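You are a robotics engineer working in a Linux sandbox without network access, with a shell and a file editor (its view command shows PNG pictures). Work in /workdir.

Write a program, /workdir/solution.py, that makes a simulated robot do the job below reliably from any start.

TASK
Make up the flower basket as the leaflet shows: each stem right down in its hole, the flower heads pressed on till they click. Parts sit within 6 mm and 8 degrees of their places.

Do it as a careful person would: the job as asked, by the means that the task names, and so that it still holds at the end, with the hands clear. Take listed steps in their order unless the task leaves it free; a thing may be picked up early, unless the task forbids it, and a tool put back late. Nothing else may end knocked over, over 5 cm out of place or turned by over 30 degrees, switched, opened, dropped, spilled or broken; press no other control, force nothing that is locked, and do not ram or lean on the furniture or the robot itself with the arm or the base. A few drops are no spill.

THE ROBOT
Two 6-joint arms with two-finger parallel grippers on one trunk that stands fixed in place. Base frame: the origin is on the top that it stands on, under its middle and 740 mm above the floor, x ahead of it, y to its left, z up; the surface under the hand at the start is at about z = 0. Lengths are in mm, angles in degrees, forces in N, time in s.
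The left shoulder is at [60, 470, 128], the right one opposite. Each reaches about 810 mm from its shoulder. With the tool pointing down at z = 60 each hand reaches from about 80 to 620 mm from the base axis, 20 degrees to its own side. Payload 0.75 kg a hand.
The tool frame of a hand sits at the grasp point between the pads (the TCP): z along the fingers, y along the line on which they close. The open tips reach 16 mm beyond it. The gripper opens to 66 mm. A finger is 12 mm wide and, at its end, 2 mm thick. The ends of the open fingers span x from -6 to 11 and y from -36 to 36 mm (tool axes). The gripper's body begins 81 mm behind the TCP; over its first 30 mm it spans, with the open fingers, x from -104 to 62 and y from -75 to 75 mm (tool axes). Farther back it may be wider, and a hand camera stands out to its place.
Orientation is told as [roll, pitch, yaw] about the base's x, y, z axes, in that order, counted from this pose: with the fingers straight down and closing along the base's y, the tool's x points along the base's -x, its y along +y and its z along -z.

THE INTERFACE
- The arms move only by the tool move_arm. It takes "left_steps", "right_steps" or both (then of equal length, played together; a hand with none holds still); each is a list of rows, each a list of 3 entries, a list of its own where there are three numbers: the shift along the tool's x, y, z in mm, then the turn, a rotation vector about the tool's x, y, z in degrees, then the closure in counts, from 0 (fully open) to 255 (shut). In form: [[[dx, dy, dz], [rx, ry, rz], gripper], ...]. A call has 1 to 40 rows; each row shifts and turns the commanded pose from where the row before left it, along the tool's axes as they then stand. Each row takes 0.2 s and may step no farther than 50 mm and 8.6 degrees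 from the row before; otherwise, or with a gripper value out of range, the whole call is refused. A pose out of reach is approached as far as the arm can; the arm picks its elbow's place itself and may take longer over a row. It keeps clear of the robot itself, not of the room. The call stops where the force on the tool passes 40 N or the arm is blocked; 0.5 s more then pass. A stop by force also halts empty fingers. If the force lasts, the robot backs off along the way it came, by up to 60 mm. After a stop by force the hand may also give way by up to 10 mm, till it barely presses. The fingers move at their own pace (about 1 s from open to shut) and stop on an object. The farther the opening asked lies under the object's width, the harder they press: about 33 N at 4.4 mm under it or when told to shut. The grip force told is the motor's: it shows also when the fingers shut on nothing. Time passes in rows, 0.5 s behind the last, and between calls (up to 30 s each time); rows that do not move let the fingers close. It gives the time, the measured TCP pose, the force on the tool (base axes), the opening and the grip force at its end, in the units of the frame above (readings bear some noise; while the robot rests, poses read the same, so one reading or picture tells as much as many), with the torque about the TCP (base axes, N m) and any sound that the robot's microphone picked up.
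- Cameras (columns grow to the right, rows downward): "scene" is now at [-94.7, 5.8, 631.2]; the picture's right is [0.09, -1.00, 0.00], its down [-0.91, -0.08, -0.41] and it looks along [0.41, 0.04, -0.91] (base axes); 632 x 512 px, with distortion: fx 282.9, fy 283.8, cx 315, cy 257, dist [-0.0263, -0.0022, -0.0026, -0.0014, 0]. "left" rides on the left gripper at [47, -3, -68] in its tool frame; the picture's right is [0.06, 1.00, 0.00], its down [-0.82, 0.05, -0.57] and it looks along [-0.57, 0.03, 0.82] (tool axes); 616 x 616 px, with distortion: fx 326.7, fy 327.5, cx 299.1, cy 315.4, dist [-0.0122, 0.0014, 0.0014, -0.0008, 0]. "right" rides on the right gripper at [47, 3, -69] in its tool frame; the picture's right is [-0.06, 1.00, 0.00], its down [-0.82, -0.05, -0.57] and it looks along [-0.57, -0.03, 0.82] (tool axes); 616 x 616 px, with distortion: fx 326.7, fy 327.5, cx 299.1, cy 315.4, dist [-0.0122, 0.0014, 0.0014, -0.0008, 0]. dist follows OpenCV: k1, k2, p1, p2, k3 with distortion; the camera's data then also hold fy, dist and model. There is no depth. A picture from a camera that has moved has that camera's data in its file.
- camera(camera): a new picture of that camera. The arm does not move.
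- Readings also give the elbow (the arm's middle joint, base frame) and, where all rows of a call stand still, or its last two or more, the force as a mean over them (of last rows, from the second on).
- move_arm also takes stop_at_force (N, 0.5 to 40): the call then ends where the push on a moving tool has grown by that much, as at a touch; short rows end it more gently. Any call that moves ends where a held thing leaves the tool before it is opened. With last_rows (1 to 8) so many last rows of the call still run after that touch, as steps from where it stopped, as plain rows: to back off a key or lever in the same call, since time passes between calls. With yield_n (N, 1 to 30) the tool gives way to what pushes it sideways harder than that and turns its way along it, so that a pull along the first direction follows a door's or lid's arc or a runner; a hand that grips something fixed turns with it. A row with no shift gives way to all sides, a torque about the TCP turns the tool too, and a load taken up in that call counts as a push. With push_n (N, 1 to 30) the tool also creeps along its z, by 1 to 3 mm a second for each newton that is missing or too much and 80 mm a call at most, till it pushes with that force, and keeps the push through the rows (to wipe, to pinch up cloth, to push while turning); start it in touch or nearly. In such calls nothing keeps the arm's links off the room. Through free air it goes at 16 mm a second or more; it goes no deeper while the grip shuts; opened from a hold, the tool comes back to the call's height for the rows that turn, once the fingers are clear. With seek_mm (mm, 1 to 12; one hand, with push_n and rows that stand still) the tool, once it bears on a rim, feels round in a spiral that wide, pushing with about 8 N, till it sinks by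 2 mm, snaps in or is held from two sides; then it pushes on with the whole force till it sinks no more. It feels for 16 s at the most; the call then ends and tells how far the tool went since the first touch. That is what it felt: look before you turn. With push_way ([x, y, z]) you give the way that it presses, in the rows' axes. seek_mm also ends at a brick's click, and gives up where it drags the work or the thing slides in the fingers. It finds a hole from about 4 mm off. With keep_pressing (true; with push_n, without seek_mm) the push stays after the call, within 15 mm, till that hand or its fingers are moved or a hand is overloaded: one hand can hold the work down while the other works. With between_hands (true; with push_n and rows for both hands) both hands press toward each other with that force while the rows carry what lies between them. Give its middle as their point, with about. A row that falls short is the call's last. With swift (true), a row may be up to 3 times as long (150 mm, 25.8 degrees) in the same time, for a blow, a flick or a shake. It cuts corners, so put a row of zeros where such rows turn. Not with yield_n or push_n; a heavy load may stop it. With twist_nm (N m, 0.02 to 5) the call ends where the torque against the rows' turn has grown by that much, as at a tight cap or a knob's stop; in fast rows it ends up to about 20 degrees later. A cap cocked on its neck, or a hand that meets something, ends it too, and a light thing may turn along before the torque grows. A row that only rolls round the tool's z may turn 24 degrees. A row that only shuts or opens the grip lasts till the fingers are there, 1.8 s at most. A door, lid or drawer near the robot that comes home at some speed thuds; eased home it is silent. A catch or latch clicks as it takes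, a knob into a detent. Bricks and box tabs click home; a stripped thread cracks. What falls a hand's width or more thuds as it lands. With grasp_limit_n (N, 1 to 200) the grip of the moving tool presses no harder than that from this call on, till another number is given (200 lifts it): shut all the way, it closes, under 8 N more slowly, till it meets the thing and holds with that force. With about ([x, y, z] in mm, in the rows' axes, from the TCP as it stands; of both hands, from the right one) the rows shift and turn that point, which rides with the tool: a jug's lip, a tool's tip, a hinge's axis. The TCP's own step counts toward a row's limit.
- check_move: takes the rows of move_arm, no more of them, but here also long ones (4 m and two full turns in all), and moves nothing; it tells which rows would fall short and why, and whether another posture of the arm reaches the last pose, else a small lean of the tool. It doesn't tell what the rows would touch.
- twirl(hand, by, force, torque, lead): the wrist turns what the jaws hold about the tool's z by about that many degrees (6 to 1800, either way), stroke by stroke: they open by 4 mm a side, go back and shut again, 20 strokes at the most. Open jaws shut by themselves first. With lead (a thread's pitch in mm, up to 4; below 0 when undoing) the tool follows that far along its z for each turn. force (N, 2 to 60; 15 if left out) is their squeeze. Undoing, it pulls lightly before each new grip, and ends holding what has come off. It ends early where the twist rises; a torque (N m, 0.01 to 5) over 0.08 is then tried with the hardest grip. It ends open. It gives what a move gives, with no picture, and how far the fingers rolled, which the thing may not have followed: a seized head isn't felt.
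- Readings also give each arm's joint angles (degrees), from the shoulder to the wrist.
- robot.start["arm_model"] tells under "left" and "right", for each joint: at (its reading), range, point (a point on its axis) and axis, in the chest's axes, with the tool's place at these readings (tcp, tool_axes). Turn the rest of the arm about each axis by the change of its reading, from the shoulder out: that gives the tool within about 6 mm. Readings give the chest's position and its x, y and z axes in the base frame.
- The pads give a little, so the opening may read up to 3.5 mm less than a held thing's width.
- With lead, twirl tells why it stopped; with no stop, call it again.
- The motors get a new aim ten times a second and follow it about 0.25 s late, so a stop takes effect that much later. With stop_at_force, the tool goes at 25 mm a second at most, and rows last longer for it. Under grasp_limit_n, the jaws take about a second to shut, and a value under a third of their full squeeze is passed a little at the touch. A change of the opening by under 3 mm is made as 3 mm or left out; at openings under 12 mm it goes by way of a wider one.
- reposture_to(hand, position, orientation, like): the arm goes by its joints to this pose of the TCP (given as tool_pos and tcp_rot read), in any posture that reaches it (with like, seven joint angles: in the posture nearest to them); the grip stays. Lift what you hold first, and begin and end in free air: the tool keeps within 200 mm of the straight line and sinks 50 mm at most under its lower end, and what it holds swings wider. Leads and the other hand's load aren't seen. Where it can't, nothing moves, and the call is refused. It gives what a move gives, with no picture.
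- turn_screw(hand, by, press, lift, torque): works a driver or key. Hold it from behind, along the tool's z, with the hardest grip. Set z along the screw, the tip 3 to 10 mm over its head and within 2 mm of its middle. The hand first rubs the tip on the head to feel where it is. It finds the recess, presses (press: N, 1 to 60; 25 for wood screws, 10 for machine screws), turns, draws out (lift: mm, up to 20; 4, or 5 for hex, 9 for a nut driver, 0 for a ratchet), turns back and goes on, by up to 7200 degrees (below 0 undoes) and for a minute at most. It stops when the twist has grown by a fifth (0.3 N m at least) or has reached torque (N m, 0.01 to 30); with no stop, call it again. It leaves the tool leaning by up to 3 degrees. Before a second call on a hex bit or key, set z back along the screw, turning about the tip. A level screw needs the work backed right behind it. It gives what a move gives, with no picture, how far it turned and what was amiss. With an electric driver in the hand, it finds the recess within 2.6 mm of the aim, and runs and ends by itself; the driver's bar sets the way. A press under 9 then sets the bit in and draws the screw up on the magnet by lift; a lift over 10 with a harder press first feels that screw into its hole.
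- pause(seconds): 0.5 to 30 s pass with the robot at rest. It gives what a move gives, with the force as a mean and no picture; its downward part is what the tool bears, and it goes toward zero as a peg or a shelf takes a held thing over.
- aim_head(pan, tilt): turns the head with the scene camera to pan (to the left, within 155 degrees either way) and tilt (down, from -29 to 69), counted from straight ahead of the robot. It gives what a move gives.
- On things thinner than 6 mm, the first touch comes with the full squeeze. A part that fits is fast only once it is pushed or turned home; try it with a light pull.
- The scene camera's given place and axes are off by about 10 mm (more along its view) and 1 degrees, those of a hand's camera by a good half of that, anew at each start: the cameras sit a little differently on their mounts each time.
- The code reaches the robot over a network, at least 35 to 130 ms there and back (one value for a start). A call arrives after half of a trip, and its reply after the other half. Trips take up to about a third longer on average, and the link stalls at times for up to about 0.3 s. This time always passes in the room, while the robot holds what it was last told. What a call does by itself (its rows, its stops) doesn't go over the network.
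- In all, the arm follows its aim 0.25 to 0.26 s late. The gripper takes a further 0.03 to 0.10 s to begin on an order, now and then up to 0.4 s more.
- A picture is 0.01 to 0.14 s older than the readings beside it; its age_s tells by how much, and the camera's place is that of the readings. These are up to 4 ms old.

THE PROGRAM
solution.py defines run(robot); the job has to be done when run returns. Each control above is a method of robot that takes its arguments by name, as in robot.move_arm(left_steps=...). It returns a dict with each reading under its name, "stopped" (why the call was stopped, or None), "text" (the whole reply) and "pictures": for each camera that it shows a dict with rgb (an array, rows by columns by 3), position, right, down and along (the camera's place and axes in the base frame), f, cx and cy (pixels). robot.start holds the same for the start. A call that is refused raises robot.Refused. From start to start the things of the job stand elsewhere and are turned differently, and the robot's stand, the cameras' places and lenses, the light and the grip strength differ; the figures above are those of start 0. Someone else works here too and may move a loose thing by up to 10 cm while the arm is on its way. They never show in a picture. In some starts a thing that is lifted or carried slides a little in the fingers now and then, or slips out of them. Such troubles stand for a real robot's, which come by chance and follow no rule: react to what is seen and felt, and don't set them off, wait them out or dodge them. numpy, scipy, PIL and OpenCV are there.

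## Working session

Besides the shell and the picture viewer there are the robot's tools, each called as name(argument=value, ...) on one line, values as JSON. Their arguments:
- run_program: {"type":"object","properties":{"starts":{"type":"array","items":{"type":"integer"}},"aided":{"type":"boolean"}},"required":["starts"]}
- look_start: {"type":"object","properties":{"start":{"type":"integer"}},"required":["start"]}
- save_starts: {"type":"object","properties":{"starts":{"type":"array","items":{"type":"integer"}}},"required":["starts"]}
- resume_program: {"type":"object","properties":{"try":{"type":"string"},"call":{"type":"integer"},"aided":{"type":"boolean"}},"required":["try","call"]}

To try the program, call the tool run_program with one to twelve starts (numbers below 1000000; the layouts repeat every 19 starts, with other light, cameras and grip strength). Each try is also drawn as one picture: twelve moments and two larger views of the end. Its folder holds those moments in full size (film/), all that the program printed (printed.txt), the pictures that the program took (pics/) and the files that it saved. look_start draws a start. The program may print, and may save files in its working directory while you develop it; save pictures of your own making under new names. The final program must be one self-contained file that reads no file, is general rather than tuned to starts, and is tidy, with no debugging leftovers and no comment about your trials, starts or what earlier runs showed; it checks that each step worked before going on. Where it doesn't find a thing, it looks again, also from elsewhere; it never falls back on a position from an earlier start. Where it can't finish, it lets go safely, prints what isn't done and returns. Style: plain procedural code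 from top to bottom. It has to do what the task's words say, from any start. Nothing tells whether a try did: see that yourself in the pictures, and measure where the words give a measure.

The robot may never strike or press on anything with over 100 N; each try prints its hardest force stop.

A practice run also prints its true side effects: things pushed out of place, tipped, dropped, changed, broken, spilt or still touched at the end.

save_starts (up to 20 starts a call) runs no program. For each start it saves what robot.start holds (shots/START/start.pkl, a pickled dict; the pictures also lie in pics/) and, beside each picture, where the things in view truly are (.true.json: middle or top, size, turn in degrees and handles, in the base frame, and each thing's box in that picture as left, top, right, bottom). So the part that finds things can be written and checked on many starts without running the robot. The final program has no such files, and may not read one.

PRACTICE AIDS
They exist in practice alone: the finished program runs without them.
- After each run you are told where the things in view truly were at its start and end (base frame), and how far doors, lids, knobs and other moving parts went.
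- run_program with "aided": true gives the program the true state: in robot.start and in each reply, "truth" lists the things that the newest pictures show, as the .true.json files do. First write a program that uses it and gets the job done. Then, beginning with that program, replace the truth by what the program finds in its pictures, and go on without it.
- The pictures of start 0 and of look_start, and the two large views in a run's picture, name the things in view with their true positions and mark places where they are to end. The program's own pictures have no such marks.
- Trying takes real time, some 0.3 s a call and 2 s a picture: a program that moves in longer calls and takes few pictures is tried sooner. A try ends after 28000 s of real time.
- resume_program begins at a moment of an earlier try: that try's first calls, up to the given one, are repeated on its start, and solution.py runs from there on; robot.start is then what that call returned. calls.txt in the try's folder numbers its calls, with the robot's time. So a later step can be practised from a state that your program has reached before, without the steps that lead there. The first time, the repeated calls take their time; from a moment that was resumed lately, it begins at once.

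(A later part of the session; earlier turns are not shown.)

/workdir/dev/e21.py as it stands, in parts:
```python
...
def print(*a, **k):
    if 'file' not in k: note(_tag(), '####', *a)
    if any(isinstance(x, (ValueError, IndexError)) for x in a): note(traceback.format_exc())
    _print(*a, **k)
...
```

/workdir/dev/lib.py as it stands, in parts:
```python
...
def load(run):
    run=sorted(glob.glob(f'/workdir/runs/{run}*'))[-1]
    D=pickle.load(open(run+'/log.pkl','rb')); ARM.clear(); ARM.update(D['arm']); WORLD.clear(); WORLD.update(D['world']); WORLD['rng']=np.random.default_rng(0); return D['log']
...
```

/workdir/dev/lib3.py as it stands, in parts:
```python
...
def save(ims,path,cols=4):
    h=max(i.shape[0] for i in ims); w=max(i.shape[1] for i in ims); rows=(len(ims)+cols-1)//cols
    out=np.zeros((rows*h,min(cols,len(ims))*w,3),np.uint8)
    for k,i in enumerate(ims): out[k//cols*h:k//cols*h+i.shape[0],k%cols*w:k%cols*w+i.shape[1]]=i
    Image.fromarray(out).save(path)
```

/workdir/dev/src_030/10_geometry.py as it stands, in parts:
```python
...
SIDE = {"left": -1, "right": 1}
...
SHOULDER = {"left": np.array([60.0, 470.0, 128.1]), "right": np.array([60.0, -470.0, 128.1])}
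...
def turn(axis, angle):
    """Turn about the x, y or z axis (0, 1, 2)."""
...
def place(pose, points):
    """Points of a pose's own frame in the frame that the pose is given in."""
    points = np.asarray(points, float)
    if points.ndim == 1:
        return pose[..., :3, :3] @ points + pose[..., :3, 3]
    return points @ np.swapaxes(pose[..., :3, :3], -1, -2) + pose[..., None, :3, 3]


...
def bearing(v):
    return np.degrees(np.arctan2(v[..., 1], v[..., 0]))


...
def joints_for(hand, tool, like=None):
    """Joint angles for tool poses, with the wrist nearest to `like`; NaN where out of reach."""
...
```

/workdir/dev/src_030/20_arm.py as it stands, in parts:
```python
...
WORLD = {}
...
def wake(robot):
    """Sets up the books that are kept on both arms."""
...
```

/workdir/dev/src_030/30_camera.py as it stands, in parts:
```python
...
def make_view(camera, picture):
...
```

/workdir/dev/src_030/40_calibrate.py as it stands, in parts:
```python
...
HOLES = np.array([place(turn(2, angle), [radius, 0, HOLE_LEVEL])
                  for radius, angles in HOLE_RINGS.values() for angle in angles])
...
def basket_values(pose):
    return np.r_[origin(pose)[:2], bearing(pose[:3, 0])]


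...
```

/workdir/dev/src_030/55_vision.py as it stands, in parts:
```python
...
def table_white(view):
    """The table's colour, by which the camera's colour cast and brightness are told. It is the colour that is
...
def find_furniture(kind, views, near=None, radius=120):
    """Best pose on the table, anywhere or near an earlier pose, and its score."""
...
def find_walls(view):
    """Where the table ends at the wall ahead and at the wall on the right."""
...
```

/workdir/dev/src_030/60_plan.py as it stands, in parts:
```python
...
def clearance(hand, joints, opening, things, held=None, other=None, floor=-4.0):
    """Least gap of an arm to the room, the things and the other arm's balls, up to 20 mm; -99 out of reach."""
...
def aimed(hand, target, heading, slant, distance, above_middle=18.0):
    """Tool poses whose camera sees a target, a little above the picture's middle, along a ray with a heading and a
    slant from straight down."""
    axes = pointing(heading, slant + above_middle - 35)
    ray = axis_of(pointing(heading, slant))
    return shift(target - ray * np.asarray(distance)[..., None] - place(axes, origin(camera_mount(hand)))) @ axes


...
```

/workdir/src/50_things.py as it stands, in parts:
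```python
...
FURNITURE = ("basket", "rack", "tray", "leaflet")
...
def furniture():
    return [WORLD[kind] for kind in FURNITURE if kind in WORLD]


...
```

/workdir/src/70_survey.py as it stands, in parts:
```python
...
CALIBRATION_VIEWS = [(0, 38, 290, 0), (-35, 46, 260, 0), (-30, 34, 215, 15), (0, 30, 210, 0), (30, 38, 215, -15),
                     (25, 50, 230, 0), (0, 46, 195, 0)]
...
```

run_program(starts=[2000,2001,2002,2003,2004,2005,2006,2007,2008,2009,2010,2011])

```text
start 2000: the program ran to its end; ended at 802 s after 675 calls; force stops 0; side effects: none; picture: runs/036_start2000/film.png
truly, at the start (base frame, mm): foam-filled basket middle [327.0, 31.0, 31.0], turned 77.0 degrees; short stem middle [260.0, -140.0, 44.0], turned -84.0 degrees; long stem middle [318.0, -134.0, 59.0], turned -84.0 degrees; leaf sprig middle [278.0, -304.0, 48.0], turned -84.0 degrees; short stem middle [266.0, -195.0, 44.0], turned -84.0 degrees; long stem middle [324.0, -189.0, 59.0], turned -84.0 degrees; leaf sprig middle [514.0, -125.0, 10.0], turned -143.0 degrees; short stem middle [272.0, -249.0, 44.0], turned -84.0 degrees; long stem middle [330.0, -243.0, 59.0], turned -84.0 degrees; leaf sprig middle [336.0, -298.0, 48.0], turned -8.0 degrees; lily middle [381.0, -183.0, 89.0], turned -84.0 degrees; cosmos head middle [279.0, 345.0, 17.0], turned -84.0 degrees; pompom head middle [353.0, 352.0, 24.0], turned -84.0 degrees; cosmos head middle [286.0, 275.0, 17.0], turned -84.0 degrees; pompom head middle [360.0, 282.0, 24.0], turned -84.0 degrees; cosmos head middle [293.0, 205.0, 17.0], turned -84.0 degrees
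truly, at the end (base frame, mm): foam-filled basket middle [327.0, 32.0, 31.0], turned 76.0 degrees; short stem middle [312.0, 85.0, 62.0], turned -72.0 degrees; long stem middle [337.0, -1.0, 77.0], turned -36.0 degrees; leaf sprig middle [343.0, -28.0, 66.0], turned -82.0 degrees; short stem middle [382.0, 18.0, 62.0], turned -81.0 degrees; long stem middle [350.0, 58.0, 77.0], turned -74.0 degrees; leaf sprig middle [370.0, 77.0, 66.0], turned -177.0 degrees; short stem middle [288.0, -9.0, 62.0], turned -84.0 degrees; long stem middle [292.0, 41.0, 77.0], turned -66.0 degrees; leaf sprig middle [266.0, 47.0, 66.0], turned 32.0 degrees; lily middle [326.0, 35.0, 107.0], turned -23.0 degrees; cosmos head middle [312.0, 85.0, 107.0], turned -104.0 degrees; pompom head middle [291.0, 42.0, 144.0], turned -108.0 degrees; cosmos head middle [382.0, 18.0, 107.0], turned -69.0 degrees; pompom head middle [348.0, 59.0, 144.0], turned -104.0 degrees; cosmos head middle [288.0, -9.0, 107.0], turned -148.0 degrees
Trouble: the arm stopped on its way: stopped (right hand): the arm was blocked; the commanded pose is now the measured one

start 2001: the program ran to its end; ended at 829 s after 666 calls; force stops 0; side effects: none; picture: runs/036_start2001/film.png
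truly, at the start (base frame, mm): foam-filled basket middle [338.0, -6.0, 31.0], turned -92.0 degrees; short stem middle [277.0, -178.0, 44.0], turned -92.0 degrees; long stem middle [335.0, -180.0, 59.0], turned -92.0 degrees; leaf sprig middle [271.0, -343.0, 48.0], turned -92.0 degrees; short stem middle [275.0, -233.0, 44.0], turned -92.0 degrees; long stem middle [333.0, -235.0, 59.0], turned -92.0 degrees; leaf sprig middle [355.0, -517.0, 10.0], turned -109.0 degrees; short stem middle [273.0, -288.0, 44.0], turned -92.0 degrees; long stem middle [331.0, -290.0, 59.0], turned -92.0 degrees; leaf sprig middle [555.0, -231.0, 11.0], turned 128.0 degrees; lily middle [446.0, -194.0, 12.0], turned -162.0 degrees; cosmos head middle [289.0, 285.0, 17.0], turned -90.0 degrees; pompom head middle [363.0, 285.0, 24.0], turned -90.0 degrees; cosmos head middle [289.0, 215.0, 17.0], turned -90.0 degrees; pompom head middle [363.0, 215.0, 24.0], turned -90.0 degrees; cosmos head middle [289.0, 145.0, 17.0], turned -90.0 degrees
truly, at the end (base frame, mm): foam-filled basket middle [339.0, -5.0, 31.0], turned -92.0 degrees; short stem middle [365.0, -55.0, 62.0], turned -79.0 degrees; long stem middle [320.0, -33.0, 77.0], turned -76.0 degrees; leaf sprig middle [310.0, 51.0, 66.0], turned -64.0 degrees; short stem middle [284.0, -3.0, 62.0], turned -69.0 degrees; long stem middle [373.0, -7.0, 77.0], turned -88.0 degrees; leaf sprig middle [401.0, -7.0, 66.0], turned -16.0 degrees; short stem middle [369.0, 42.0, 62.0], turned -80.0 degrees; long stem middle [322.0, 26.0, 77.0], turned -69.0 degrees; leaf sprig middle [307.0, -58.0, 66.0], turned -104.0 degrees; lily middle [341.0, -3.0, 107.0], turned 72.0 degrees; cosmos head middle [283.0, -3.0, 107.0], turned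 -73.0 degrees; pompom head middle [320.0, 25.0, 144.0], turned -114.0 degrees; cosmos head middle [365.0, -55.0, 107.0], turned -99.0 degrees; pompom head middle [318.0, -31.0, 144.0], turned -115.0 degrees; cosmos head middle [369.0, 42.0, 107.0], turned -54.0 degrees
Trouble: the cosmos head was not gripped as planned
Trouble: the arm stopped on its way: stopped in row 3 (right hand): the held thing left the tool; the commanded pose is now the measured one

start 2002: the program ran to its end; ended at 734 s after 617 calls; force stops 0; side effects: none; picture: runs/036_start2002/film.png
truly, at the start (base frame, mm): foam-filled basket middle [304.0, 37.0, 31.0], turned -98.0 degrees; short stem middle [248.0, -117.0, 44.0], turned -93.0 degrees; long stem middle [306.0, -121.0, 59.0], turned -93.0 degrees; leaf sprig middle [298.0, -285.0, 48.0], turned 123.0 degrees; short stem middle [246.0, -172.0, 44.0], turned -93.0 degrees; long stem middle [303.0, -175.0, 59.0], turned -93.0 degrees; leaf sprig middle [379.0, -292.0, 50.0], turned 61.0 degrees; short stem middle [243.0, -227.0, 44.0], turned -93.0 degrees; long stem middle [300.0, -230.0, 59.0], turned -93.0 degrees; leaf sprig middle [358.0, -233.0, 48.0], turned -93.0 degrees; lily middle [360.0, -179.0, 89.0], turned -93.0 degrees; cosmos head middle [262.0, 334.0, 17.0], turned -83.0 degrees; pompom head middle [336.0, 343.0, 24.0], turned -83.0 degrees; cosmos head middle [271.0, 264.0, 17.0], turned -83.0 degrees; pompom head middle [344.0, 273.0, 24.0], turned -83.0 degrees; cosmos head middle [279.0, 195.0, 17.0], turned -83.0 degrees
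truly, at the end (base frame, mm): foam-filled basket middle [304.0, 39.0, 31.0], turned -98.0 degrees; short stem middle [248.0, 47.0, 62.0], turned -78.0 degrees; long stem middle [339.0, 34.0, 77.0], turned -39.0 degrees; leaf sprig middle [280.0, 97.0, 66.0], turned 141.0 degrees; short stem middle [326.0, -13.0, 62.0], turned -85.0 degrees; long stem middle [283.0, 11.0, 77.0], turned -45.0 degrees; leaf sprig middle [267.0, -11.0, 66.0], turned -83.0 degrees; short stem middle [338.0, 84.0, 62.0], turned -139.0 degrees; long stem middle [291.0, 71.0, 77.0], turned -79.0 degrees; leaf sprig middle [365.0, 31.0, 66.0], turned -154.0 degrees; lily middle [304.0, 37.0, 107.0], turned -103.0 degrees; cosmos head middle [248.0, 47.0, 107.0], turned -70.0 degrees; pompom head middle [291.0, 71.0, 144.0], turned -121.0 degrees; cosmos head middle [337.0, 84.0, 107.0], turned -64.0 degrees; pompom head middle [283.0, 11.0, 144.0], turned -113.0 degrees; cosmos head middle [326.0, -13.0, 107.0], turned -31.0 degrees

start 2003: the program ran to its end; ended at 732 s after 624 calls; force stops 0; side effects: none; picture: runs/036_start2003/film.png
truly, at the start (base frame, mm): foam-filled basket middle [334.0, 5.0, 31.0], turned -161.0 degrees; short stem middle [273.0, -136.0, 44.0], turned -91.0 degrees; long stem middle [331.0, -136.0, 59.0], turned -91.0 degrees; leaf sprig middle [271.0, -301.0, 48.0], turned -91.0 degrees; short stem middle [272.0, -191.0, 44.0], turned -91.0 degrees; long stem middle [330.0, -191.0, 59.0], turned -91.0 degrees; leaf sprig middle [329.0, -301.0, 48.0], turned -91.0 degrees; short stem middle [271.0, -246.0, 44.0], turned -91.0 degrees; long stem middle [329.0, -246.0, 59.0], turned -91.0 degrees; leaf sprig middle [387.0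, -247.0, 48.0], turned -91.0 degrees; lily middle [387.0, -192.0, 89.0], turned -91.0 degrees; cosmos head middle [264.0, 318.0, 17.0], turned -82.0 degrees; pompom head middle [337.0, 329.0, 24.0], turned -82.0 degrees; cosmos head middle [274.0, 249.0, 17.0], turned -82.0 degrees; pompom head middle [347.0, 260.0, 24.0], turned -82.0 degrees; cosmos head middle [284.0, 180.0, 17.0], turned -82.0 degrees
truly, at the end (base frame, mm): foam-filled basket middle [335.0, 6.0, 31.0], turned -160.0 degrees; short stem middle [317.0, 58.0, 62.0], turned -91.0 degrees; long stem middle [301.0, 13.0, 77.0], turned -58.0 degrees; leaf sprig middle [275.0, 17.0, 66.0], turned -75.0 degrees; short stem middle [390.0, -4.0, 62.0], turned -98.0 degrees; long stem middle [346.0, -27.0, 77.0], turned -68.0 degrees; leaf sprig middle [374.0, 53.0, 66.0], turned -62.0 degrees; short stem middle [299.0, -38.0, 62.0], turned -106.0 degrees; long stem middle [358.0, 33.0, 77.0], turned -83.0 degrees; leaf sprig middle [356.0, -54.0, 66.0], turned 157.0 degrees; lily middle [335.0, 7.0, 107.0], turned -85.0 degrees; cosmos head middle [316.0, 58.0, 107.0], turned -104.0 degrees; pompom head middle [302.0, 15.0, 144.0], turned -110.0 degrees; cosmos head middle [299.0, -37.0, 107.0], turned -89.0 degrees; pompom head middle [358.0, 33.0, 144.0], turned -111.0 degrees; cosmos head middle [389.0, -2.0, 107.0], turned -126.0 degrees
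Trouble: the cosmos head was not gripped as planned

start 2004: the program ran to its end; ended at 736 s after 612 calls; force stops 0; side effects: none; picture: runs/036_start2004/film.png
truly, at the start (base frame, mm): foam-filled basket middle [324.0, -83.0, 31.0], turned -97.0 degrees; short stem middle [267.0, -233.0, 44.0], turned -90.0 degrees; long stem middle [325.0, -232.0, 59.0], turned -90.0 degrees; leaf sprig middle [267.0, -397.0, 48.0], turned -90.0 degrees; short stem middle [267.0, -288.0, 44.0], turned -90.0 degrees; long stem middle [325.0, -287.0, 59.0], turned -90.0 degrees; leaf sprig middle [325.0, -397.0, 48.0], turned -90.0 degrees; short stem middle [267.0, -343.0, 44.0], turned -90.0 degrees; long stem middle [325.0, -342.0, 59.0], turned -90.0 degrees; leaf sprig middle [436.0, -195.0, 10.0], turned -149.0 degrees; lily middle [382.0, -288.0, 89.0], turned -90.0 degrees; cosmos head middle [285.0, 253.0, 17.0], turned -92.0 degrees; pompom head middle [359.0, 250.0, 24.0], turned -92.0 degrees; cosmos head middle [282.0, 183.0, 17.0], turned -92.0 degrees; pompom head middle [356.0, 180.0, 24.0], turned -92.0 degrees; cosmos head middle [279.0, 113.0, 17.0], turned -92.0 degrees
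truly, at the end (base frame, mm): foam-filled basket middle [325.0, -82.0, 31.0], turned -97.0 degrees; short stem middle [358.0, -37.0, 62.0], turned -82.0 degrees; long stem middle [304.0, -111.0, 77.0], turned -52.0 degrees; leaf sprig middle [387.0, -90.0, 66.0], turned -56.0 degrees; long stem middle [359.0, -86.0, 77.0], turned -98.0 degrees; leaf sprig middle [299.0, -25.0, 66.0], turned -44.0 degrees; short stem middle [268.0, -76.0, 62.0], turned -55.0 degrees; long stem middle [311.0, -50.0, 77.0], turned -55.0 degrees; leaf sprig middle [288.0, -132.0, 66.0], turned 39.0 degrees; lily middle [327.0, -81.0, 107.0], turned -66.0 degrees; cosmos head middle [358.0, -37.0, 107.0], turned -135.0 degrees; pompom head middle [311.0, -50.0, 144.0], turned -139.0 degrees; cosmos head middle [267.0, -76.0, 107.0], turned -72.0 degrees; pompom head middle [359.0, -86.0, 144.0], turned -116.0 degrees; cosmos head middle [347.0, -133.0, 107.0], turned -66.0 degrees; pompom head middle [304.0, -111.0, 144.0], turned -112.0 degrees

start 2005: the program ran to its end; ended at 778 s after 677 calls; force stops 0; side effects: none; picture: runs/036_start2005/film.png
truly, at the start (base frame, mm): foam-filled basket middle [266.0, 9.0, 31.0], turned -106.0 degrees; short stem middle [203.0, -137.0, 44.0], turned -91.0 degrees; long stem middle [261.0, -138.0, 59.0], turned -91.0 degrees; leaf sprig middle [199.0, -302.0, 48.0], turned -91.0 degrees; short stem middle [202.0, -192.0, 44.0], turned -91.0 degrees; long stem middle [260.0, -193.0, 59.0], turned -91.0 degrees; leaf sprig middle [257.0, -303.0, 48.0], turned -91.0 degrees; short stem middle [201.0, -247.0, 44.0], turned -91.0 degrees; long stem middle [259.0, -248.0, 59.0], turned -91.0 degrees; leaf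 sprig middle [345.0, -336.0, 10.0], turned -48.0 degrees; lily middle [317.0, -195.0, 89.0], turned -91.0 degrees; cosmos head middle [213.0, 328.0, 17.0], turned -80.0 degrees; pompom head middle [286.0, 341.0, 24.0], turned -80.0 degrees; cosmos head middle [226.0, 259.0, 17.0], turned -80.0 degrees; pompom head middle [299.0, 272.0, 24.0], turned -80.0 degrees; cosmos head middle [239.0, 190.0, 17.0], turned -80.0 degrees
truly, at the end (base frame, mm): foam-filled basket middle [267.0, 10.0, 31.0], turned -105.0 degrees; short stem middle [307.0, 49.0, 62.0], turned -92.0 degrees; long stem middle [258.0, 44.0, 77.0], turned -29.0 degrees; leaf sprig middle [328.0, -6.0, 66.0], turned -158.0 degrees; short stem middle [212.0, 25.0, 62.0], turned -9.0 degrees; long stem middle [241.0, -15.0, 77.0], turned -30.0 degrees; leaf sprig middle [250.0, 70.0, 66.0], turned -119.0 degrees; short stem middle [281.0, -44.0, 62.0], turned 12.0 degrees; long stem middle [302.0, 0.0, 77.0], turned 177.0 degrees; leaf sprig middle [224.0, -34.0, 66.0], turned 172.0 degrees; lily middle [268.0, 8.0, 107.0], turned -105.0 degrees; cosmos head middle [212.0, 25.0, 107.0], turned -89.0 degrees; pompom head middle [258.0, 44.0, 144.0], turned -118.0 degrees; cosmos head middle [307.0, 48.0, 107.0], turned -95.0 degrees; pompom head middle [304.0, -1.0, 144.0], turned -103.0 degrees; cosmos head middle [280.0, -44.0, 107.0], turned 28.0 degrees

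start 2006: the program ran to its end; ended at 764 s after 633 calls; force stops 0; side effects: none; picture: runs/036_start2006/film.png
truly, at the start (base frame, mm): foam-filled basket middle [302.0, -75.0, 31.0], turned 100.0 degrees; short stem middle [253.0, -235.0, 44.0], turned -81.0 degrees; long stem middle [311.0, -225.0, 59.0], turned -81.0 degrees; leaf sprig middle [431.0, -404.0, 10.0], turned 154.0 degrees; short stem middle [262.0, -289.0, 44.0], turned -81.0 degrees; long stem middle [319.0, -280.0, 59.0], turned -81.0 degrees; leaf sprig middle [337.0, -388.0, 48.0], turned -81.0 degrees; short stem middle [271.0, -343.0, 44.0], turned -81.0 degrees; long stem middle [328.0, -334.0, 59.0], turned -81.0 degrees; leaf sprig middle [385.0, -325.0, 48.0], turned -81.0 degrees; lily middle [376.0, -271.0, 89.0], turned -81.0 degrees; cosmos head middle [277.0, 226.0, 17.0], turned -86.0 degrees; pompom head middle [350.0, 231.0, 24.0], turned -86.0 degrees; cosmos head middle [281.0, 156.0, 17.0], turned -86.0 degrees; pompom head middle [355.0, 161.0, 24.0], turned -86.0 degrees; cosmos head middle [285.0, 86.0, 17.0], turned -86.0 degrees
truly, at the end (base frame, mm): foam-filled basket middle [303.0, -73.0, 31.0], turned 99.0 degrees; short stem middle [268.0, -28.0, 62.0], turned -60.0 degrees; long stem middle [325.0, -100.0, 77.0], turned -26.0 degrees; leaf sprig middle [241.0, -81.0, 66.0], turned 111.0 degrees; short stem middle [282.0, -125.0, 62.0], turned -59.0 degrees; long stem middle [269.0, -79.0, 77.0], turned -59.0 degrees; leaf sprig middle [326.0, -16.0, 66.0], turned -45.0 degrees; short stem middle [358.0, -64.0, 62.0], turned -55.0 degrees; long stem middle [316.0, -41.0, 77.0], turned -50.0 degrees; leaf sprig middle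 [341.0, -122.0, 66.0], turned 108.0 degrees; lily middle [302.0, -71.0, 107.0], turned -41.0 degrees; cosmos head middle [282.0, -125.0, 107.0], turned 179.0 degrees; pompom head middle [269.0, -79.0, 144.0], turned -120.0 degrees; cosmos head middle [268.0, -27.0, 107.0], turned -118.0 degrees; pompom head middle [325.0, -100.0, 144.0], turned -105.0 degrees; cosmos head middle [357.0, -63.0, 107.0], turned -29.0 degrees

start 2007: the program ran to its end; ended at 708 s after 581 calls; force stops 0; side effects: none; picture: runs/036_start2007/film.png
truly, at the start (base frame, mm): foam-filled basket middle [279.0, -35.0, 31.0], turned -87.0 degrees; short stem middle [221.0, -184.0, 44.0], turned -96.0 degrees; long stem middle [279.0, -190.0, 59.0], turned -96.0 degrees; leaf sprig middle [202.0, -348.0, 48.0], turned -96.0 degrees; short stem middle [215.0, -238.0, 44.0], turned -96.0 degrees; long stem middle [272.0, -245.0, 59.0], turned -96.0 degrees; leaf sprig middle [260.0, -354.0, 48.0], turned -96.0 degrees; short stem middle [209.0, -293.0, 44.0], turned -96.0 degrees; long stem middle [266.0, -300.0, 59.0], turned -96.0 degrees; leaf sprig middle [481.0, -236.0, 10.0], turned -102.0 degrees; lily middle [329.0, -252.0, 89.0], turned -96.0 degrees; cosmos head middle [228.0, 292.0, 17.0], turned -90.0 degrees; pompom head middle [302.0, 293.0, 24.0], turned -90.0 degrees; cosmos head middle [229.0, 222.0, 17.0], turned -90.0 degrees; pompom head middle [303.0, 223.0, 24.0], turned -90.0 degrees; cosmos head middle [229.0, 152.0, 17.0], turned -90.0 degrees
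truly, at the end (base frame, mm): foam-filled basket middle [280.0, -34.0, 31.0], turned -86.0 degrees; short stem middle [305.0, 16.0, 62.0], turned -89.0 degrees; long stem middle [264.0, -65.0, 77.0], turned -49.0 degrees; leaf sprig middle [343.0, -29.0, 66.0], turned 162.0 degrees; short stem middle [311.0, -80.0, 62.0], turned -114.0 degrees; long stem middle [316.0, -32.0, 77.0], turned -83.0 degrees; leaf sprig middle [246.0, 18.0, 66.0], turned -71.0 degrees; short stem middle [225.0, -37.0, 62.0], turned -115.0 degrees; long stem middle [261.0, -3.0, 77.0], turned -64.0 degrees; leaf sprig middle [253.0, -90.0, 66.0], turned 85.0 degrees; lily middle [280.0, -34.0, 107.0], turned -71.0 degrees; cosmos head middle [310.0, -78.0, 107.0], turned -112.0 degrees; pompom head middle [261.0, -1.0, 144.0], turned -119.0 degrees; cosmos head middle [225.0, -37.0, 107.0], turned -45.0 degrees; pompom head middle [319.0, -33.0, 144.0], turned -102.0 degrees; cosmos head middle [305.0, 16.0, 107.0], turned -139.0 degrees

start 2008: the program ran to its end; ended at 721 s after 613 calls; force stops 0; side effects: none; picture: runs/036_start2008/film.png
truly, at the start (base frame, mm): foam-filled basket middle [335.0, 16.0, 31.0], turned -93.0 degrees; short stem middle [251.0, -117.0, 44.0], turned -89.0 degrees; long stem middle [309.0, -116.0, 59.0], turned -89.0 degrees; leaf sprig middle [254.0, -282.0, 48.0], turned -89.0 degrees; short stem middle [252.0, -172.0, 44.0], turned -89.0 degrees; long stem middle [310.0, -171.0, 59.0], turned -89.0 degrees; leaf sprig middle [364.0, -310.0, 50.0], turned -42.0 degrees; short stem middle [253.0, -227.0, 44.0], turned -89.0 degrees; long stem middle [311.0, -226.0, 59.0], turned -89.0 degrees; leaf sprig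 middle [369.0, -225.0, 48.0], turned -89.0 degrees; lily middle [367.0, -170.0, 89.0], turned -89.0 degrees; cosmos head middle [257.0, 332.0, 17.0], turned -84.0 degrees; pompom head middle [330.0, 340.0, 24.0], turned -84.0 degrees; cosmos head middle [264.0, 263.0, 17.0], turned -84.0 degrees; pompom head middle [337.0, 270.0, 24.0], turned -84.0 degrees; cosmos head middle [271.0, 193.0, 17.0], turned -84.0 degrees
truly, at the end (base frame, mm): foam-filled basket middle [337.0, 18.0, 31.0], turned -92.0 degrees; short stem middle [366.0, 66.0, 62.0], turned -99.0 degrees; long stem middle [372.0, 16.0, 77.0], turned -47.0 degrees; leaf sprig middle [308.0, 73.0, 66.0], turned -108.0 degrees; short stem middle [281.0, 20.0, 62.0], turned -77.0 degrees; long stem middle [318.0, -10.0, 77.0], turned -51.0 degrees; leaf sprig middle [303.0, -35.0, 66.0], turned -144.0 degrees; short stem middle [362.0, -30.0, 62.0], turned -99.0 degrees; long stem middle [320.0, 50.0, 77.0], turned -42.0 degrees; leaf sprig middle [398.0, 16.0, 66.0], turned -130.0 degrees; lily middle [335.0, 17.0, 107.0], turned -79.0 degrees; cosmos head middle [366.0, 68.0, 107.0], turned -71.0 degrees; pompom head middle [318.0, 51.0, 144.0], turned -114.0 degrees; cosmos head middle [362.0, -29.0, 107.0], turned -21.0 degrees; pompom head middle [317.0, -9.0, 144.0], turned -110.0 degrees; cosmos head middle [281.0, 21.0, 107.0], turned -64.0 degrees

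start 2009: the program ran to its end; ended at 797 s after 665 calls; force stops 0; side effects: none; picture: runs/036_start2009/film.png
truly, at the start (base frame, mm): foam-filled basket middle [302.0, 32.0, 31.0], turned -84.0 degrees; short stem middle [267.0, -133.0, 44.0], turned -90.0 degrees; long stem middle [325.0, -132.0, 59.0], turned -90.0 degrees; leaf sprig middle [250.0, -297.0, 44.0], turned 77.0 degrees; short stem middle [267.0, -188.0, 44.0], turned -90.0 degrees; long stem middle [325.0, -187.0, 59.0], turned -90.0 degrees; leaf sprig middle [352.0, -318.0, 50.0], turned -40.0 degrees; short stem middle [267.0, -243.0, 44.0], turned -90.0 degrees; long stem middle [325.0, -242.0, 59.0], turned -90.0 degrees; leaf sprig middle [438.0, -74.0, 10.0], turned -31.0 degrees; lily middle [425.0, -155.0, 12.0], turned -168.0 degrees; cosmos head middle [264.0, 360.0, 17.0], turned -87.0 degrees; pompom head middle [338.0, 364.0, 24.0], turned -87.0 degrees; cosmos head middle [269.0, 290.0, 17.0], turned -87.0 degrees; pompom head middle [342.0, 294.0, 24.0], turned -87.0 degrees; cosmos head middle [273.0, 220.0, 17.0], turned -87.0 degrees
truly, at the end (base frame, mm): foam-filled basket middle [303.0, 34.0, 31.0], turned -83.0 degrees; short stem middle [326.0, 85.0, 62.0], turned -88.0 degrees; long stem middle [291.0, 1.0, 77.0], turned -73.0 degrees; leaf sprig middle [364.0, 42.0, 66.0], turned 171.0 degrees; short stem middle [337.0, -11.0, 62.0], turned -94.0 degrees; long stem middle [281.0, 63.0, 77.0], turned -38.0 degrees; leaf sprig middle [266.0, 84.0, 66.0], turned 5.0 degrees; short stem middle [248.0, 27.0, 62.0], turned -101.0 degrees; long stem middle [337.0, 39.0, 77.0], turned -115.0 degrees; leaf sprig middle [278.0,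 -24.0, 66.0], turned 86.0 degrees; lily middle [306.0, 35.0, 107.0], turned 139.0 degrees; cosmos head middle [327.0, 85.0, 107.0], turned -68.0 degrees; pompom head middle [279.0, 63.0, 144.0], turned -118.0 degrees; cosmos head middle [337.0, -11.0, 107.0], turned -92.0 degrees; pompom head middle [292.0, 0.0, 144.0], turned -121.0 degrees; cosmos head middle [248.0, 27.0, 107.0], turned -69.0 degrees

start 2010: the program ran to its end; ended at 736 s after 613 calls; force stops 0; side effects: none; picture: runs/036_start2010/film.png
truly, at the start (base frame, mm): foam-filled basket middle [293.0, 26.0, 31.0], turned 110.0 degrees; short stem middle [276.0, -133.0, 44.0], turned -88.0 degrees; long stem middle [334.0, -131.0, 59.0], turned -88.0 degrees; leaf sprig middle [299.0, -328.0, 50.0], turned 148.0 degrees; short stem middle [278.0, -188.0, 44.0], turned -88.0 degrees; long stem middle [336.0, -186.0, 59.0], turned -88.0 degrees; leaf sprig middle [434.0, -319.0, 10.0], turned -46.0 degrees; short stem middle [280.0, -243.0, 44.0], turned -88.0 degrees; long stem middle [338.0, -241.0, 59.0], turned -88.0 degrees; leaf sprig middle [396.0, -239.0, 48.0], turned -88.0 degrees; lily middle [394.0, -185.0, 89.0], turned -88.0 degrees; cosmos head middle [261.0, 336.0, 17.0], turned -86.0 degrees; pompom head middle [335.0, 341.0, 24.0], turned -86.0 degrees; cosmos head middle [266.0, 267.0, 17.0], turned -86.0 degrees; pompom head middle [339.0, 272.0, 24.0], turned -86.0 degrees; cosmos head middle [270.0, 197.0, 17.0], turned -86.0 degrees
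truly, at the end (base frame, mm): foam-filled basket middle [294.0, 28.0, 31.0], turned 110.0 degrees; short stem middle [251.0, 65.0, 62.0], turned -81.0 degrees; long stem middle [261.0, 15.0, 77.0], turned -56.0 degrees; leaf sprig middle [235.0, 7.0, 66.0], turned 144.0 degrees; short stem middle [346.0, 47.0, 62.0], turned -78.0 degrees; long stem middle [319.0, 5.0, 77.0], turned -25.0 degrees; leaf sprig middle [341.0, -12.0, 66.0], turned 173.0 degrees; short stem middle [283.0, -27.0, 62.0], turned -103.0 degrees; long stem middle [299.0, 62.0, 77.0], turned -62.0 degrees; leaf sprig middle [306.0, 88.0, 66.0], turned -115.0 degrees; lily middle [292.0, 27.0, 107.0], turned -49.0 degrees; cosmos head middle [252.0, 66.0, 107.0], turned -96.0 degrees; pompom head middle [297.0, 63.0, 144.0], turned -125.0 degrees; cosmos head middle [283.0, -27.0, 107.0], turned -130.0 degrees; pompom head middle [261.0, 15.0, 144.0], turned -121.0 degrees; cosmos head middle [345.0, 48.0, 107.0], turned -24.0 degrees

start 2011: the program ran to its end; ended at 160 s after 186 calls; force stops 0; side effects: none; picture: runs/036_start2011/film.png
truly, at the start (base frame, mm): foam-filled basket middle [286.0, -74.0, 31.0], turned -26.0 degrees; short stem middle [202.0, -230.0, 44.0], turned -87.0 degrees; long stem middle [260.0, -227.0, 59.0], turned -87.0 degrees; leaf sprig middle [200.0, -390.0, 50.0], turned -119.0 degrees; short stem middle [205.0, -285.0, 44.0], turned -87.0 degrees; long stem middle [263.0, -282.0, 59.0], turned -87.0 degrees; leaf sprig middle [332.0, -395.0, 44.0], turned -13.0 degrees; short stem middle [208.0, -340.0, 44.0], turned -87.0 degrees; long stem middle [266.0, -337.0, 59.0], turned -87.0 degrees; leaf sprig middle [350.0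, -179.0, 10.0], turned 44.0 degrees; lily middle [320.0, -279.0, 89.0], turned -87.0 degrees; cosmos head middle [234.0, 240.0, 17.0], turned -94.0 degrees; pompom head middle [307.0, 235.0, 24.0], turned -94.0 degrees; cosmos head middle [229.0, 170.0, 17.0], turned -94.0 degrees; pompom head middle [303.0, 165.0, 24.0], turned -94.0 degrees; cosmos head middle [225.0, 100.0, 17.0], turned -94.0 degrees
truly, at the end (base frame, mm): foam-filled basket middle [286.0, -74.0, 31.0], turned -26.0 degrees; short stem middle [202.0, -230.0, 44.0], turned -87.0 degrees; long stem middle [260.0, -227.0, 59.0], turned -87.0 degrees; leaf sprig middle [200.0, -390.0, 50.0], turned -119.0 degrees; short stem middle [205.0, -285.0, 44.0], turned -87.0 degrees; long stem middle [263.0, -282.0, 59.0], turned -87.0 degrees; leaf sprig middle [332.0, -395.0, 44.0], turned -13.0 degrees; short stem middle [208.0, -340.0, 44.0], turned -87.0 degrees; long stem middle [266.0, -337.0, 59.0], turned -87.0 degrees; leaf sprig middle [350.0, -179.0, 10.0], turned 44.0 degrees; lily middle [320.0, -279.0, 89.0], turned -87.0 degrees; cosmos head middle [234.0, 240.0, 17.0], turned -94.0 degrees; pompom head middle [307.0, 235.0, 24.0], turned -94.0 degrees; cosmos head middle [229.0, 170.0, 17.0], turned -94.0 degrees; pompom head middle [303.0, 165.0, 24.0], turned -94.0 degrees; cosmos head middle [225.0, 100.0, 17.0], turned -94.0 degrees
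Trouble: the basket's holes were not seen well enough
Trouble: the basket's holes were not seen well enough
Trouble: the basket's holes were not seen well enough
Trouble: the basket's holes were not seen well enough
Trouble: the basket's holes were not seen well enough
Trouble: the basket's holes were not seen well enough
Trouble: the basket's holes were not seen well enough
Trouble: the basket's holes were not seen well enough
Not done: 3 x leaf sprig not in the basket
Not done: 3 x short stem not in the basket
Not done: 3 x long stem not in the basket
Not done: 3 x cosmos head not in the basket
Not done: 3 x pompom head not in the basket
Not done: 1 x lily not in the basket
```

```bash
cd /workdir
ls runs/036_start2011/pics | head -50 | tr '\n' ' '; head -40 runs/036_start2011/calls.txt | cut -c1-160; grep -n -i -B3 -A3 "block" runs/036_start2000/calls.txt | cut -c1-260 | head -30
```

```text
000_left.json 000_left.png 000_right.json 000_right.png 000_scene.json 000_scene.png 004_scene.json 004_scene.png 006_left.json 006_left.png 008_left.json 008_left.png 010_left.json 010_left.png 013_left.json 013_left.png 015_left.json 015_left.png 017_left.json 017_left.png 021_right.json 021_right.png 023_right.json 023_right.png 025_right.json 025_right.png 028_scene.json 028_scene.png 030_scene.json 030_scene.png 032_left.json 032_left.png 034_left.json 034_left.png 036_left.json 036_left.png 039_left.json 039_left.png 041_left.json 041_left.png 043_left.json 043_left.png 047_right.json 047_right.png 049_right.json 049_right.png 051_right.json 051_right.png 054_scene.json 054_scene.png 1 1.4 s aim_head
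2 2.4 s reposture_to
3 3.4 s reposture_to
4 3.5 s camera
5 5.6 s reposture_to
6 5.7 s camera
7 6.8 s reposture_to
8 6.9 s camera
9 8.0 s reposture_to
10 8.1 s camera
11 9.2 s reposture_to
12 9.3 s camera
13 10.6 s reposture_to
14 10.6 s camera
15 12.1 s reposture_to
16 12.2 s camera
17 14.1 s reposture_to
18 16.4 s reposture_to
19 16.5 s camera
20 18.1 s reposture_to
21 18.2 s camera
22 19.8 s reposture_to
23 19.9 s camera
24 21.5 s reposture_to
25 21.8 s camera
26 23.2 s aim_head
27 23.3 s camera
28 25.4 s reposture_to
29 25.5 s camera
30 26.6 s reposture_to
31 26.7 s camera
32 27.8 s reposture_to
33 27.9 s camera
34 29.1 s reposture_to
35 29.1 s camera
36 30.4 s reposture_to
37 30.4 s camera
38 31.9 s reposture_to
39 32.0 s camera
40 33.9 s reposture_to
```

```bash
cd /workdir && cat runs/036_start2011/pics/004_scene.json | head -c 900; echo; cat > /tmp/a.py <<'E'
exec(open('/workdir/dev/lib3.py').read())
R='/workdir/runs/036_start2011/pics/'
ims=[np.array(Image.open(R+f).convert('RGB')) for f in ('004_scene.png','021_right.png','023_right.png','025_right.png','006_left.png','017_left.png')]
save(ims,'/tmp/a.png',3)
E
python /tmp/a.py; ls shots | tr '\n' ' ' | head -c 400; cat dev/devlib.py | head -30
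```

```text
{"position": [-88.6, -0.0, 635.9], "right": [-0.0006, -1.0, 0.0], "down": [-0.8828, 0.0005, -0.4697], "along": [0.4697, -0.0003, -0.8828], "f": 321.0, "cx": 315.0, "cy": 257.0, "fy": 322.1, "dist": [-0.0263, -0.0022, -0.0026, -0.0014, 0], "model": "radial", "age_s": 0.04}
0 1 10 1000 1001 1002 1003 1004 1005 1006 1007 1008 1009 1010 1011 1012 1013 1014 1015 1016 1017 1018 1019 1020 1021 1022 1023 1024 1025 1026 1027 1028 1029 1030 1031 1032 1033 1034 1035 1036 1037 1038 1039 1040 1041 1042 1043 1044 1045 1046 1047 1048 1049 1050 1051 1052 1053 1054 1055 1056 1057 1058 1059 1060 1061 1062 1063 1064 1065 1066 1067 1068 1069 1070 1071 1072 1073 1074 1075 1076 1077 107

# ---- development helpers
import pickle, time
np.set_printoptions(precision=2, suppress=True, linewidth=200)
LOG = []; MOVES = []
def note(*a):
    with open('notes.txt', 'a') as f: print(*a, file=f)
def truth(name, r):
    return [t for t in r['truth'] if t['name'] == name]
def keep(view, tag='', **kw):
    LOG.append(dict(view=view, tag=tag, **kw)); return view
def dump():
    pickle.dump(dict(log=[{**e, 'view': {k: v for k, v in e['view'].items() if k in ('camera','rgb','given','focal','centre','dist','read','opening','tool','pose','holes','spots')}} for e in LOG], arm=ARM, moves=MOVES, world={k: v for k, v in WORLD.items() if k != 'rng'}), open('log.pkl', 'wb'))
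class Spy:
    def __init__(s, robot): s.r = robot; s.start = robot.start; s.Refused = robot.Refused; s.n = 0; s.last = None
    def __getattr__(s, name):
        f = getattr(s.r, name)
        def call(**kw):
            r = f(**kw); s.n += 1; s.last = r
            with open('replies.txt', 'a') as o:
                print('#', s.n, name, {k: (v if 'steps' not in k else len(v)) for k, v in kw.items()}, file=o)
                if name != 'camera': print(r['text'][:1500], file=o)
            if name != 'camera' and 'command' in ARM.get('right', {}): MOVES.append(dict(r={k: v for k, v in r.items() if k not in ('text', 'truth', 'pictures')}, cmd={h: ARM[h]['command'].copy() for h in ARM}, name=name))
            for l in r['text'].split('\n'):
                if 'leant' in l or 'heard' in l or l.startswith('stopped'): note('!!', s.n, l[:200])
            return r
        return call
def near_truth(r, name, p):
    c = [t for t in r['truth'] if t['name'] == name]
```

View /tmp/a.png

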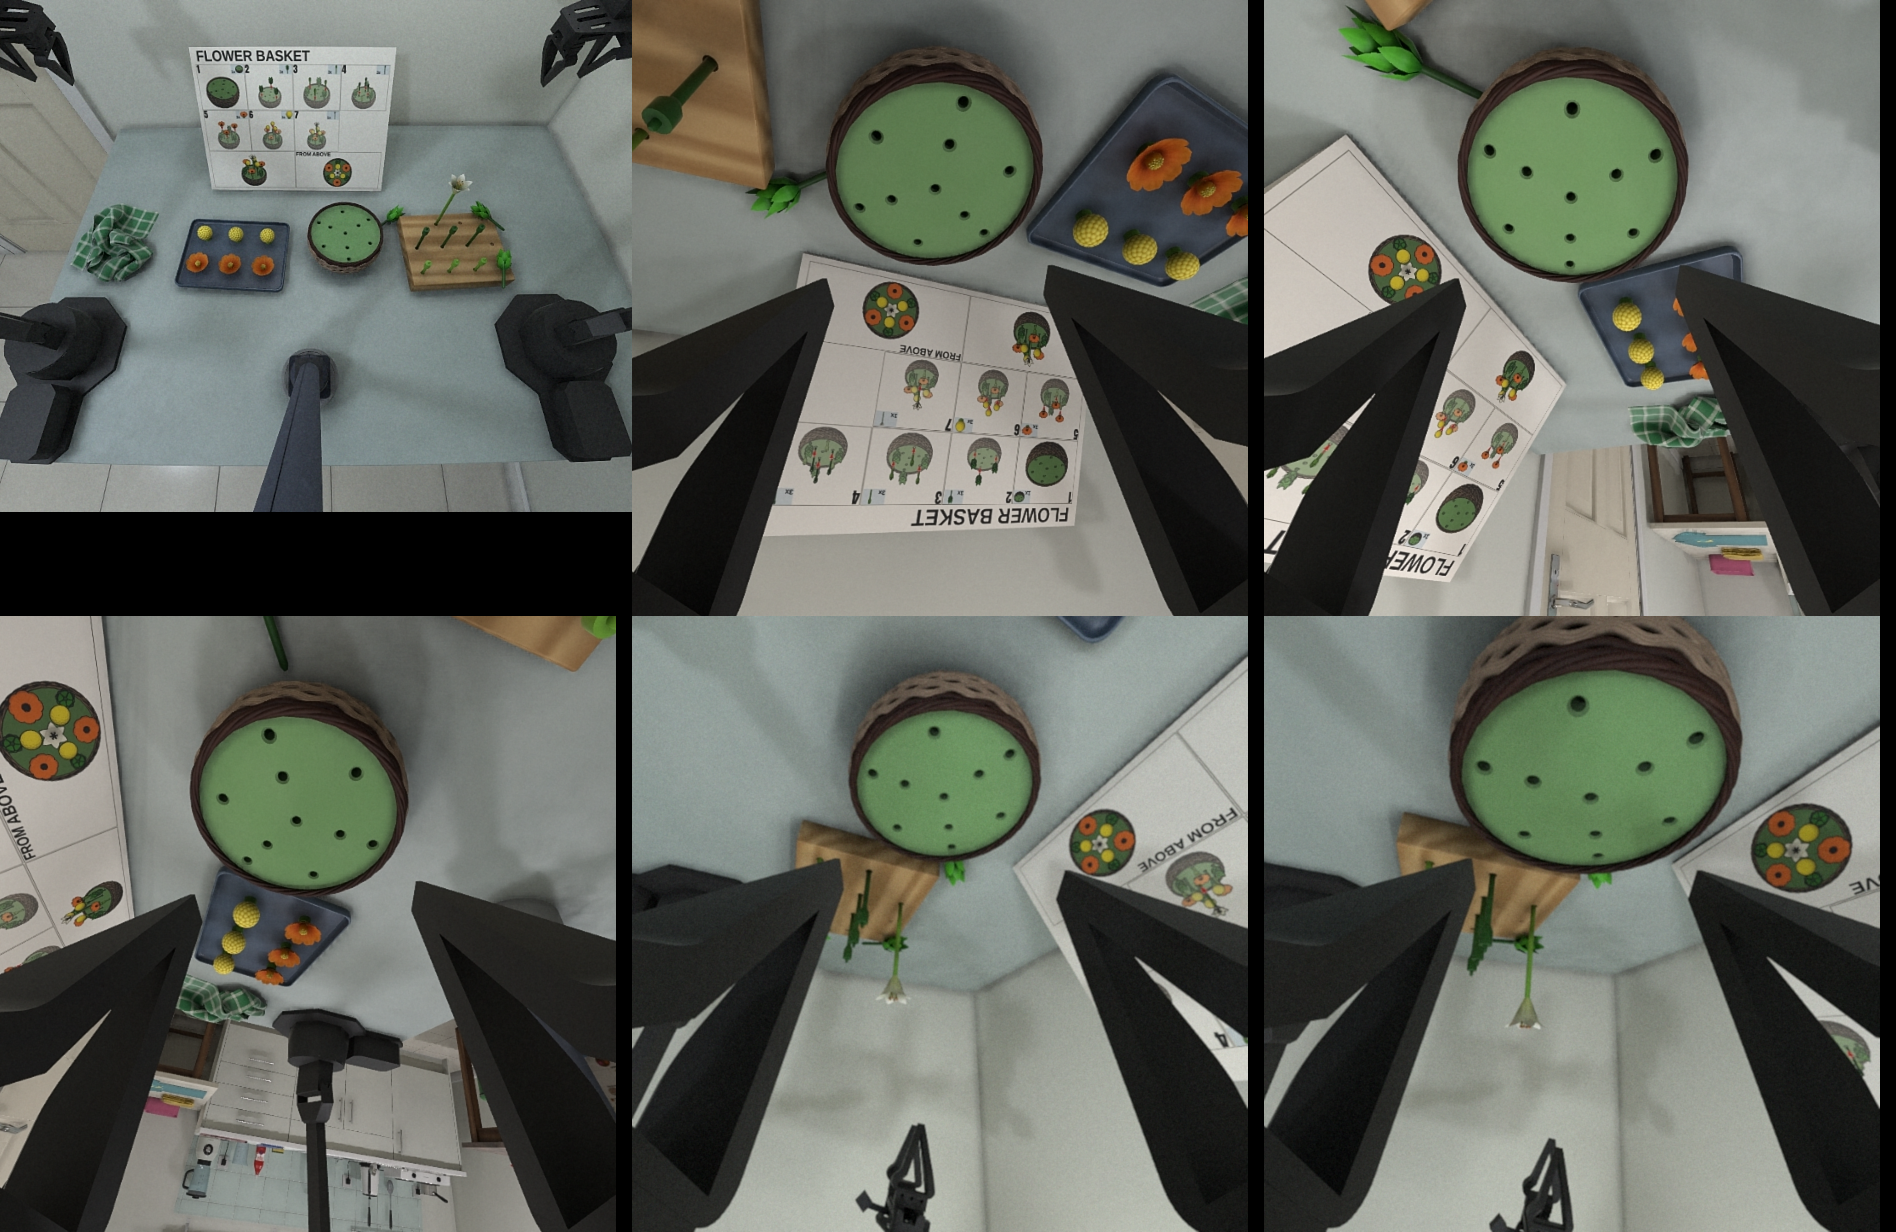

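```bash
cd /workdir && cat > dev/cv1.py <<'E'
exec(open('/workdir/dev/lib3.py').read())
import json,sys
def boot(start=0):
    class R: pass
    R.start=pickle.load(open(f'/workdir/shots/{start}/start.pkl','rb')); wake(R); return R.start
def pic(path):
    d=json.load(open(path[:-4]+'.json')); d['rgb']=np.array(Image.open(path).convert('RGB')); return d
if __name__=='__main__':
    boot(); R='/workdir/runs/036_start2011/pics/'
    WORLD['white']={'scene':table_white(make_view('scene',pic(R+'000_scene.png')))}; WORLD['walls']=900.,-580.
    v=make_view('scene',pic(R+'004_scene.png')); v['arms']=[]
    for k in FURNITURE:
        p,w=find_furniture(k,[v]); WORLD[k]={'kind':k,'pose':p}; print(k,basket_values(p),w)
    print(find_walls(v))
    for hand in SIDE:
      target=place(WORLD['basket']['pose'],HOLES[0])
      for heading,slant,distance,roll in CALIBRATION_VIEWS:
        h=bearing(target-SHOULDER[hand])+SIDE[hand]*heading
        tools=aimed(hand,target,h,slant,distance+np.arange(0,130,10.),21)@turn(2,roll); j=joints_for(hand,tools)
        floor=185 if hand=='right' else 110
        print(hand,heading,slant,distance,clearance(hand,j,66,furniture(),floor=floor).round(),clearance(hand,j,66,furniture(),floor=0).round())
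E
python dev/cv1.py; for r in runs/036*; do echo $r $(ls $r/pics | awk -F_ '$1+0<36 && $1+0>0' | grep -c left.png) $(ls $r/pics | awk -F_ '$1+0<36 && $1+0>0' | grep -c right.png); done
```

```text
basket [278.77 -60.43   0.  ] 0.9265435
rack [ 256.29 -302.41  -87.79] 0.8611111
tray [253.89 180.53 -93.36] 0.8503761
leaflet [439.39  41.13   0.77] 0.878324
(np.float64(680.0), np.float64(-684.0))
left 0 38 290 [20. 20. 20. 20. 20. 20. 20. 20. 20. 20. 20. 20. 20.] [20. 20. 20. 20. 20. 20. 20. 20. 20. 20. 20. 20. 20.]
left -35 46 260 [  9.   6.   4.   1.  -1.  -7. -13. -18. -23. -27. -31. -34. -36.] [  9.   6.   4.   1.  -1.  -7. -13. -18. -23. -27. -31. -34. -36.]
left -30 34 215 [20. 20. 20. 20. 20. 20. 20. 20. 20. 20. 20. 20. 20.] [20. 20. 20. 20. 20. 20. 20. 20. 20. 20. 20. 20. 20.]
left 0 30 210 [20. 20. 20. 20. 20. 20. 20. 20. 20. 20. 20. 20. 20.] [20. 20. 20. 20. 20. 20. 20. 20. 20. 20. 20. 20. 20.]
left 30 38 215 [20. 20. 20. 20. 20. 20. 20. 20. 20. 20. 20. 20. 20.] [20. 20. 20. 20. 20. 20. 20. 20. 20. 20. 20. 20. 20.]
left 25 50 230 [20. 20. 20. 20. 20. 20. 20. 20. 20. 20. 20. 20. 20.] [20. 20. 20. 20. 20. 20. 20. 20. 20. 20. 20. 20. 20.]
left 0 46 195 [20. 20. 20. 20. 20. 20. 20. 20. 20. 20. 20. 20. 20.] [20. 20. 20. 20. 20. 20. 20. 20. 20. 20. 20. 20. 20.]
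right 0 38 290 [ -21.  -32.  -42.  -51.  -61.  -69.  -77.  -85.  -92.  -99. -105. -111. -117.] [ -21.  -32.  -42.  -51.  -61.  -69.  -77.  -85.  -92.  -99. -105. -111. -117.]
right -35 46 260 [ -2.   5.  12.  11.   2.  -5. -12. -18. -24. -28. -32. -36. -38.] [ 20.  20.  19.  11.   2.  -5. -12. -18. -24. -28. -32. -36. -38.]
right -30 34 215 [-23. -14.  -6.   2.  10.  19.  20.  20.  20.  20.  20.  20.  20.] [20. 20. 20. 20. 20. 20. 20. 20. 20. 20. 20. 20. 20.]
right 0 30 210 [-21. -12.  -3.   5.  14.  20.  20.  20.  20.  20.  20.  20.  20.] [20. 20. 20. 20. 20. 20. 20. 20. 20. 20. 20. 20. 20.]
right 30 38 215 [-27. -19. -12.  -4.   4.  12.  20.  20.  20.  20.  20.  20.  20.] [20. 20. 20. 20. 20. 20. 20. 20. 20. 20. 20. 20. 20.]
right 25 50 230 [-30. -23. -17. -10.  -4.   3.   9.   7.   5.   5.   5.   7.   9.] [20. 20. 20. 20. 18. 13. 10.  7.  5.  5.  5.  7.  9.]
right 0 46 195 [ -47.  -41.  -34.  -27.  -20.  -35.  -49.  -64.  -78.  -91. -104. -117. -129.] [  20.   20.   12.   -4.  -20.  -35.  -49.  -64.  -78.  -91. -104. -117. -129.]
runs/036_start2000 7 6
runs/036_start2001 7 6
runs/036_start2002 7 6
runs/036_start2003 7 6
runs/036_start2004 7 5
runs/036_start2005 7 5
runs/036_start2006 8 4
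runs/036_start2007 7 5
runs/036_start2008 7 6
runs/036_start2009 7 6
runs/036_start2010 7 6
runs/036_start2011 8 3
```

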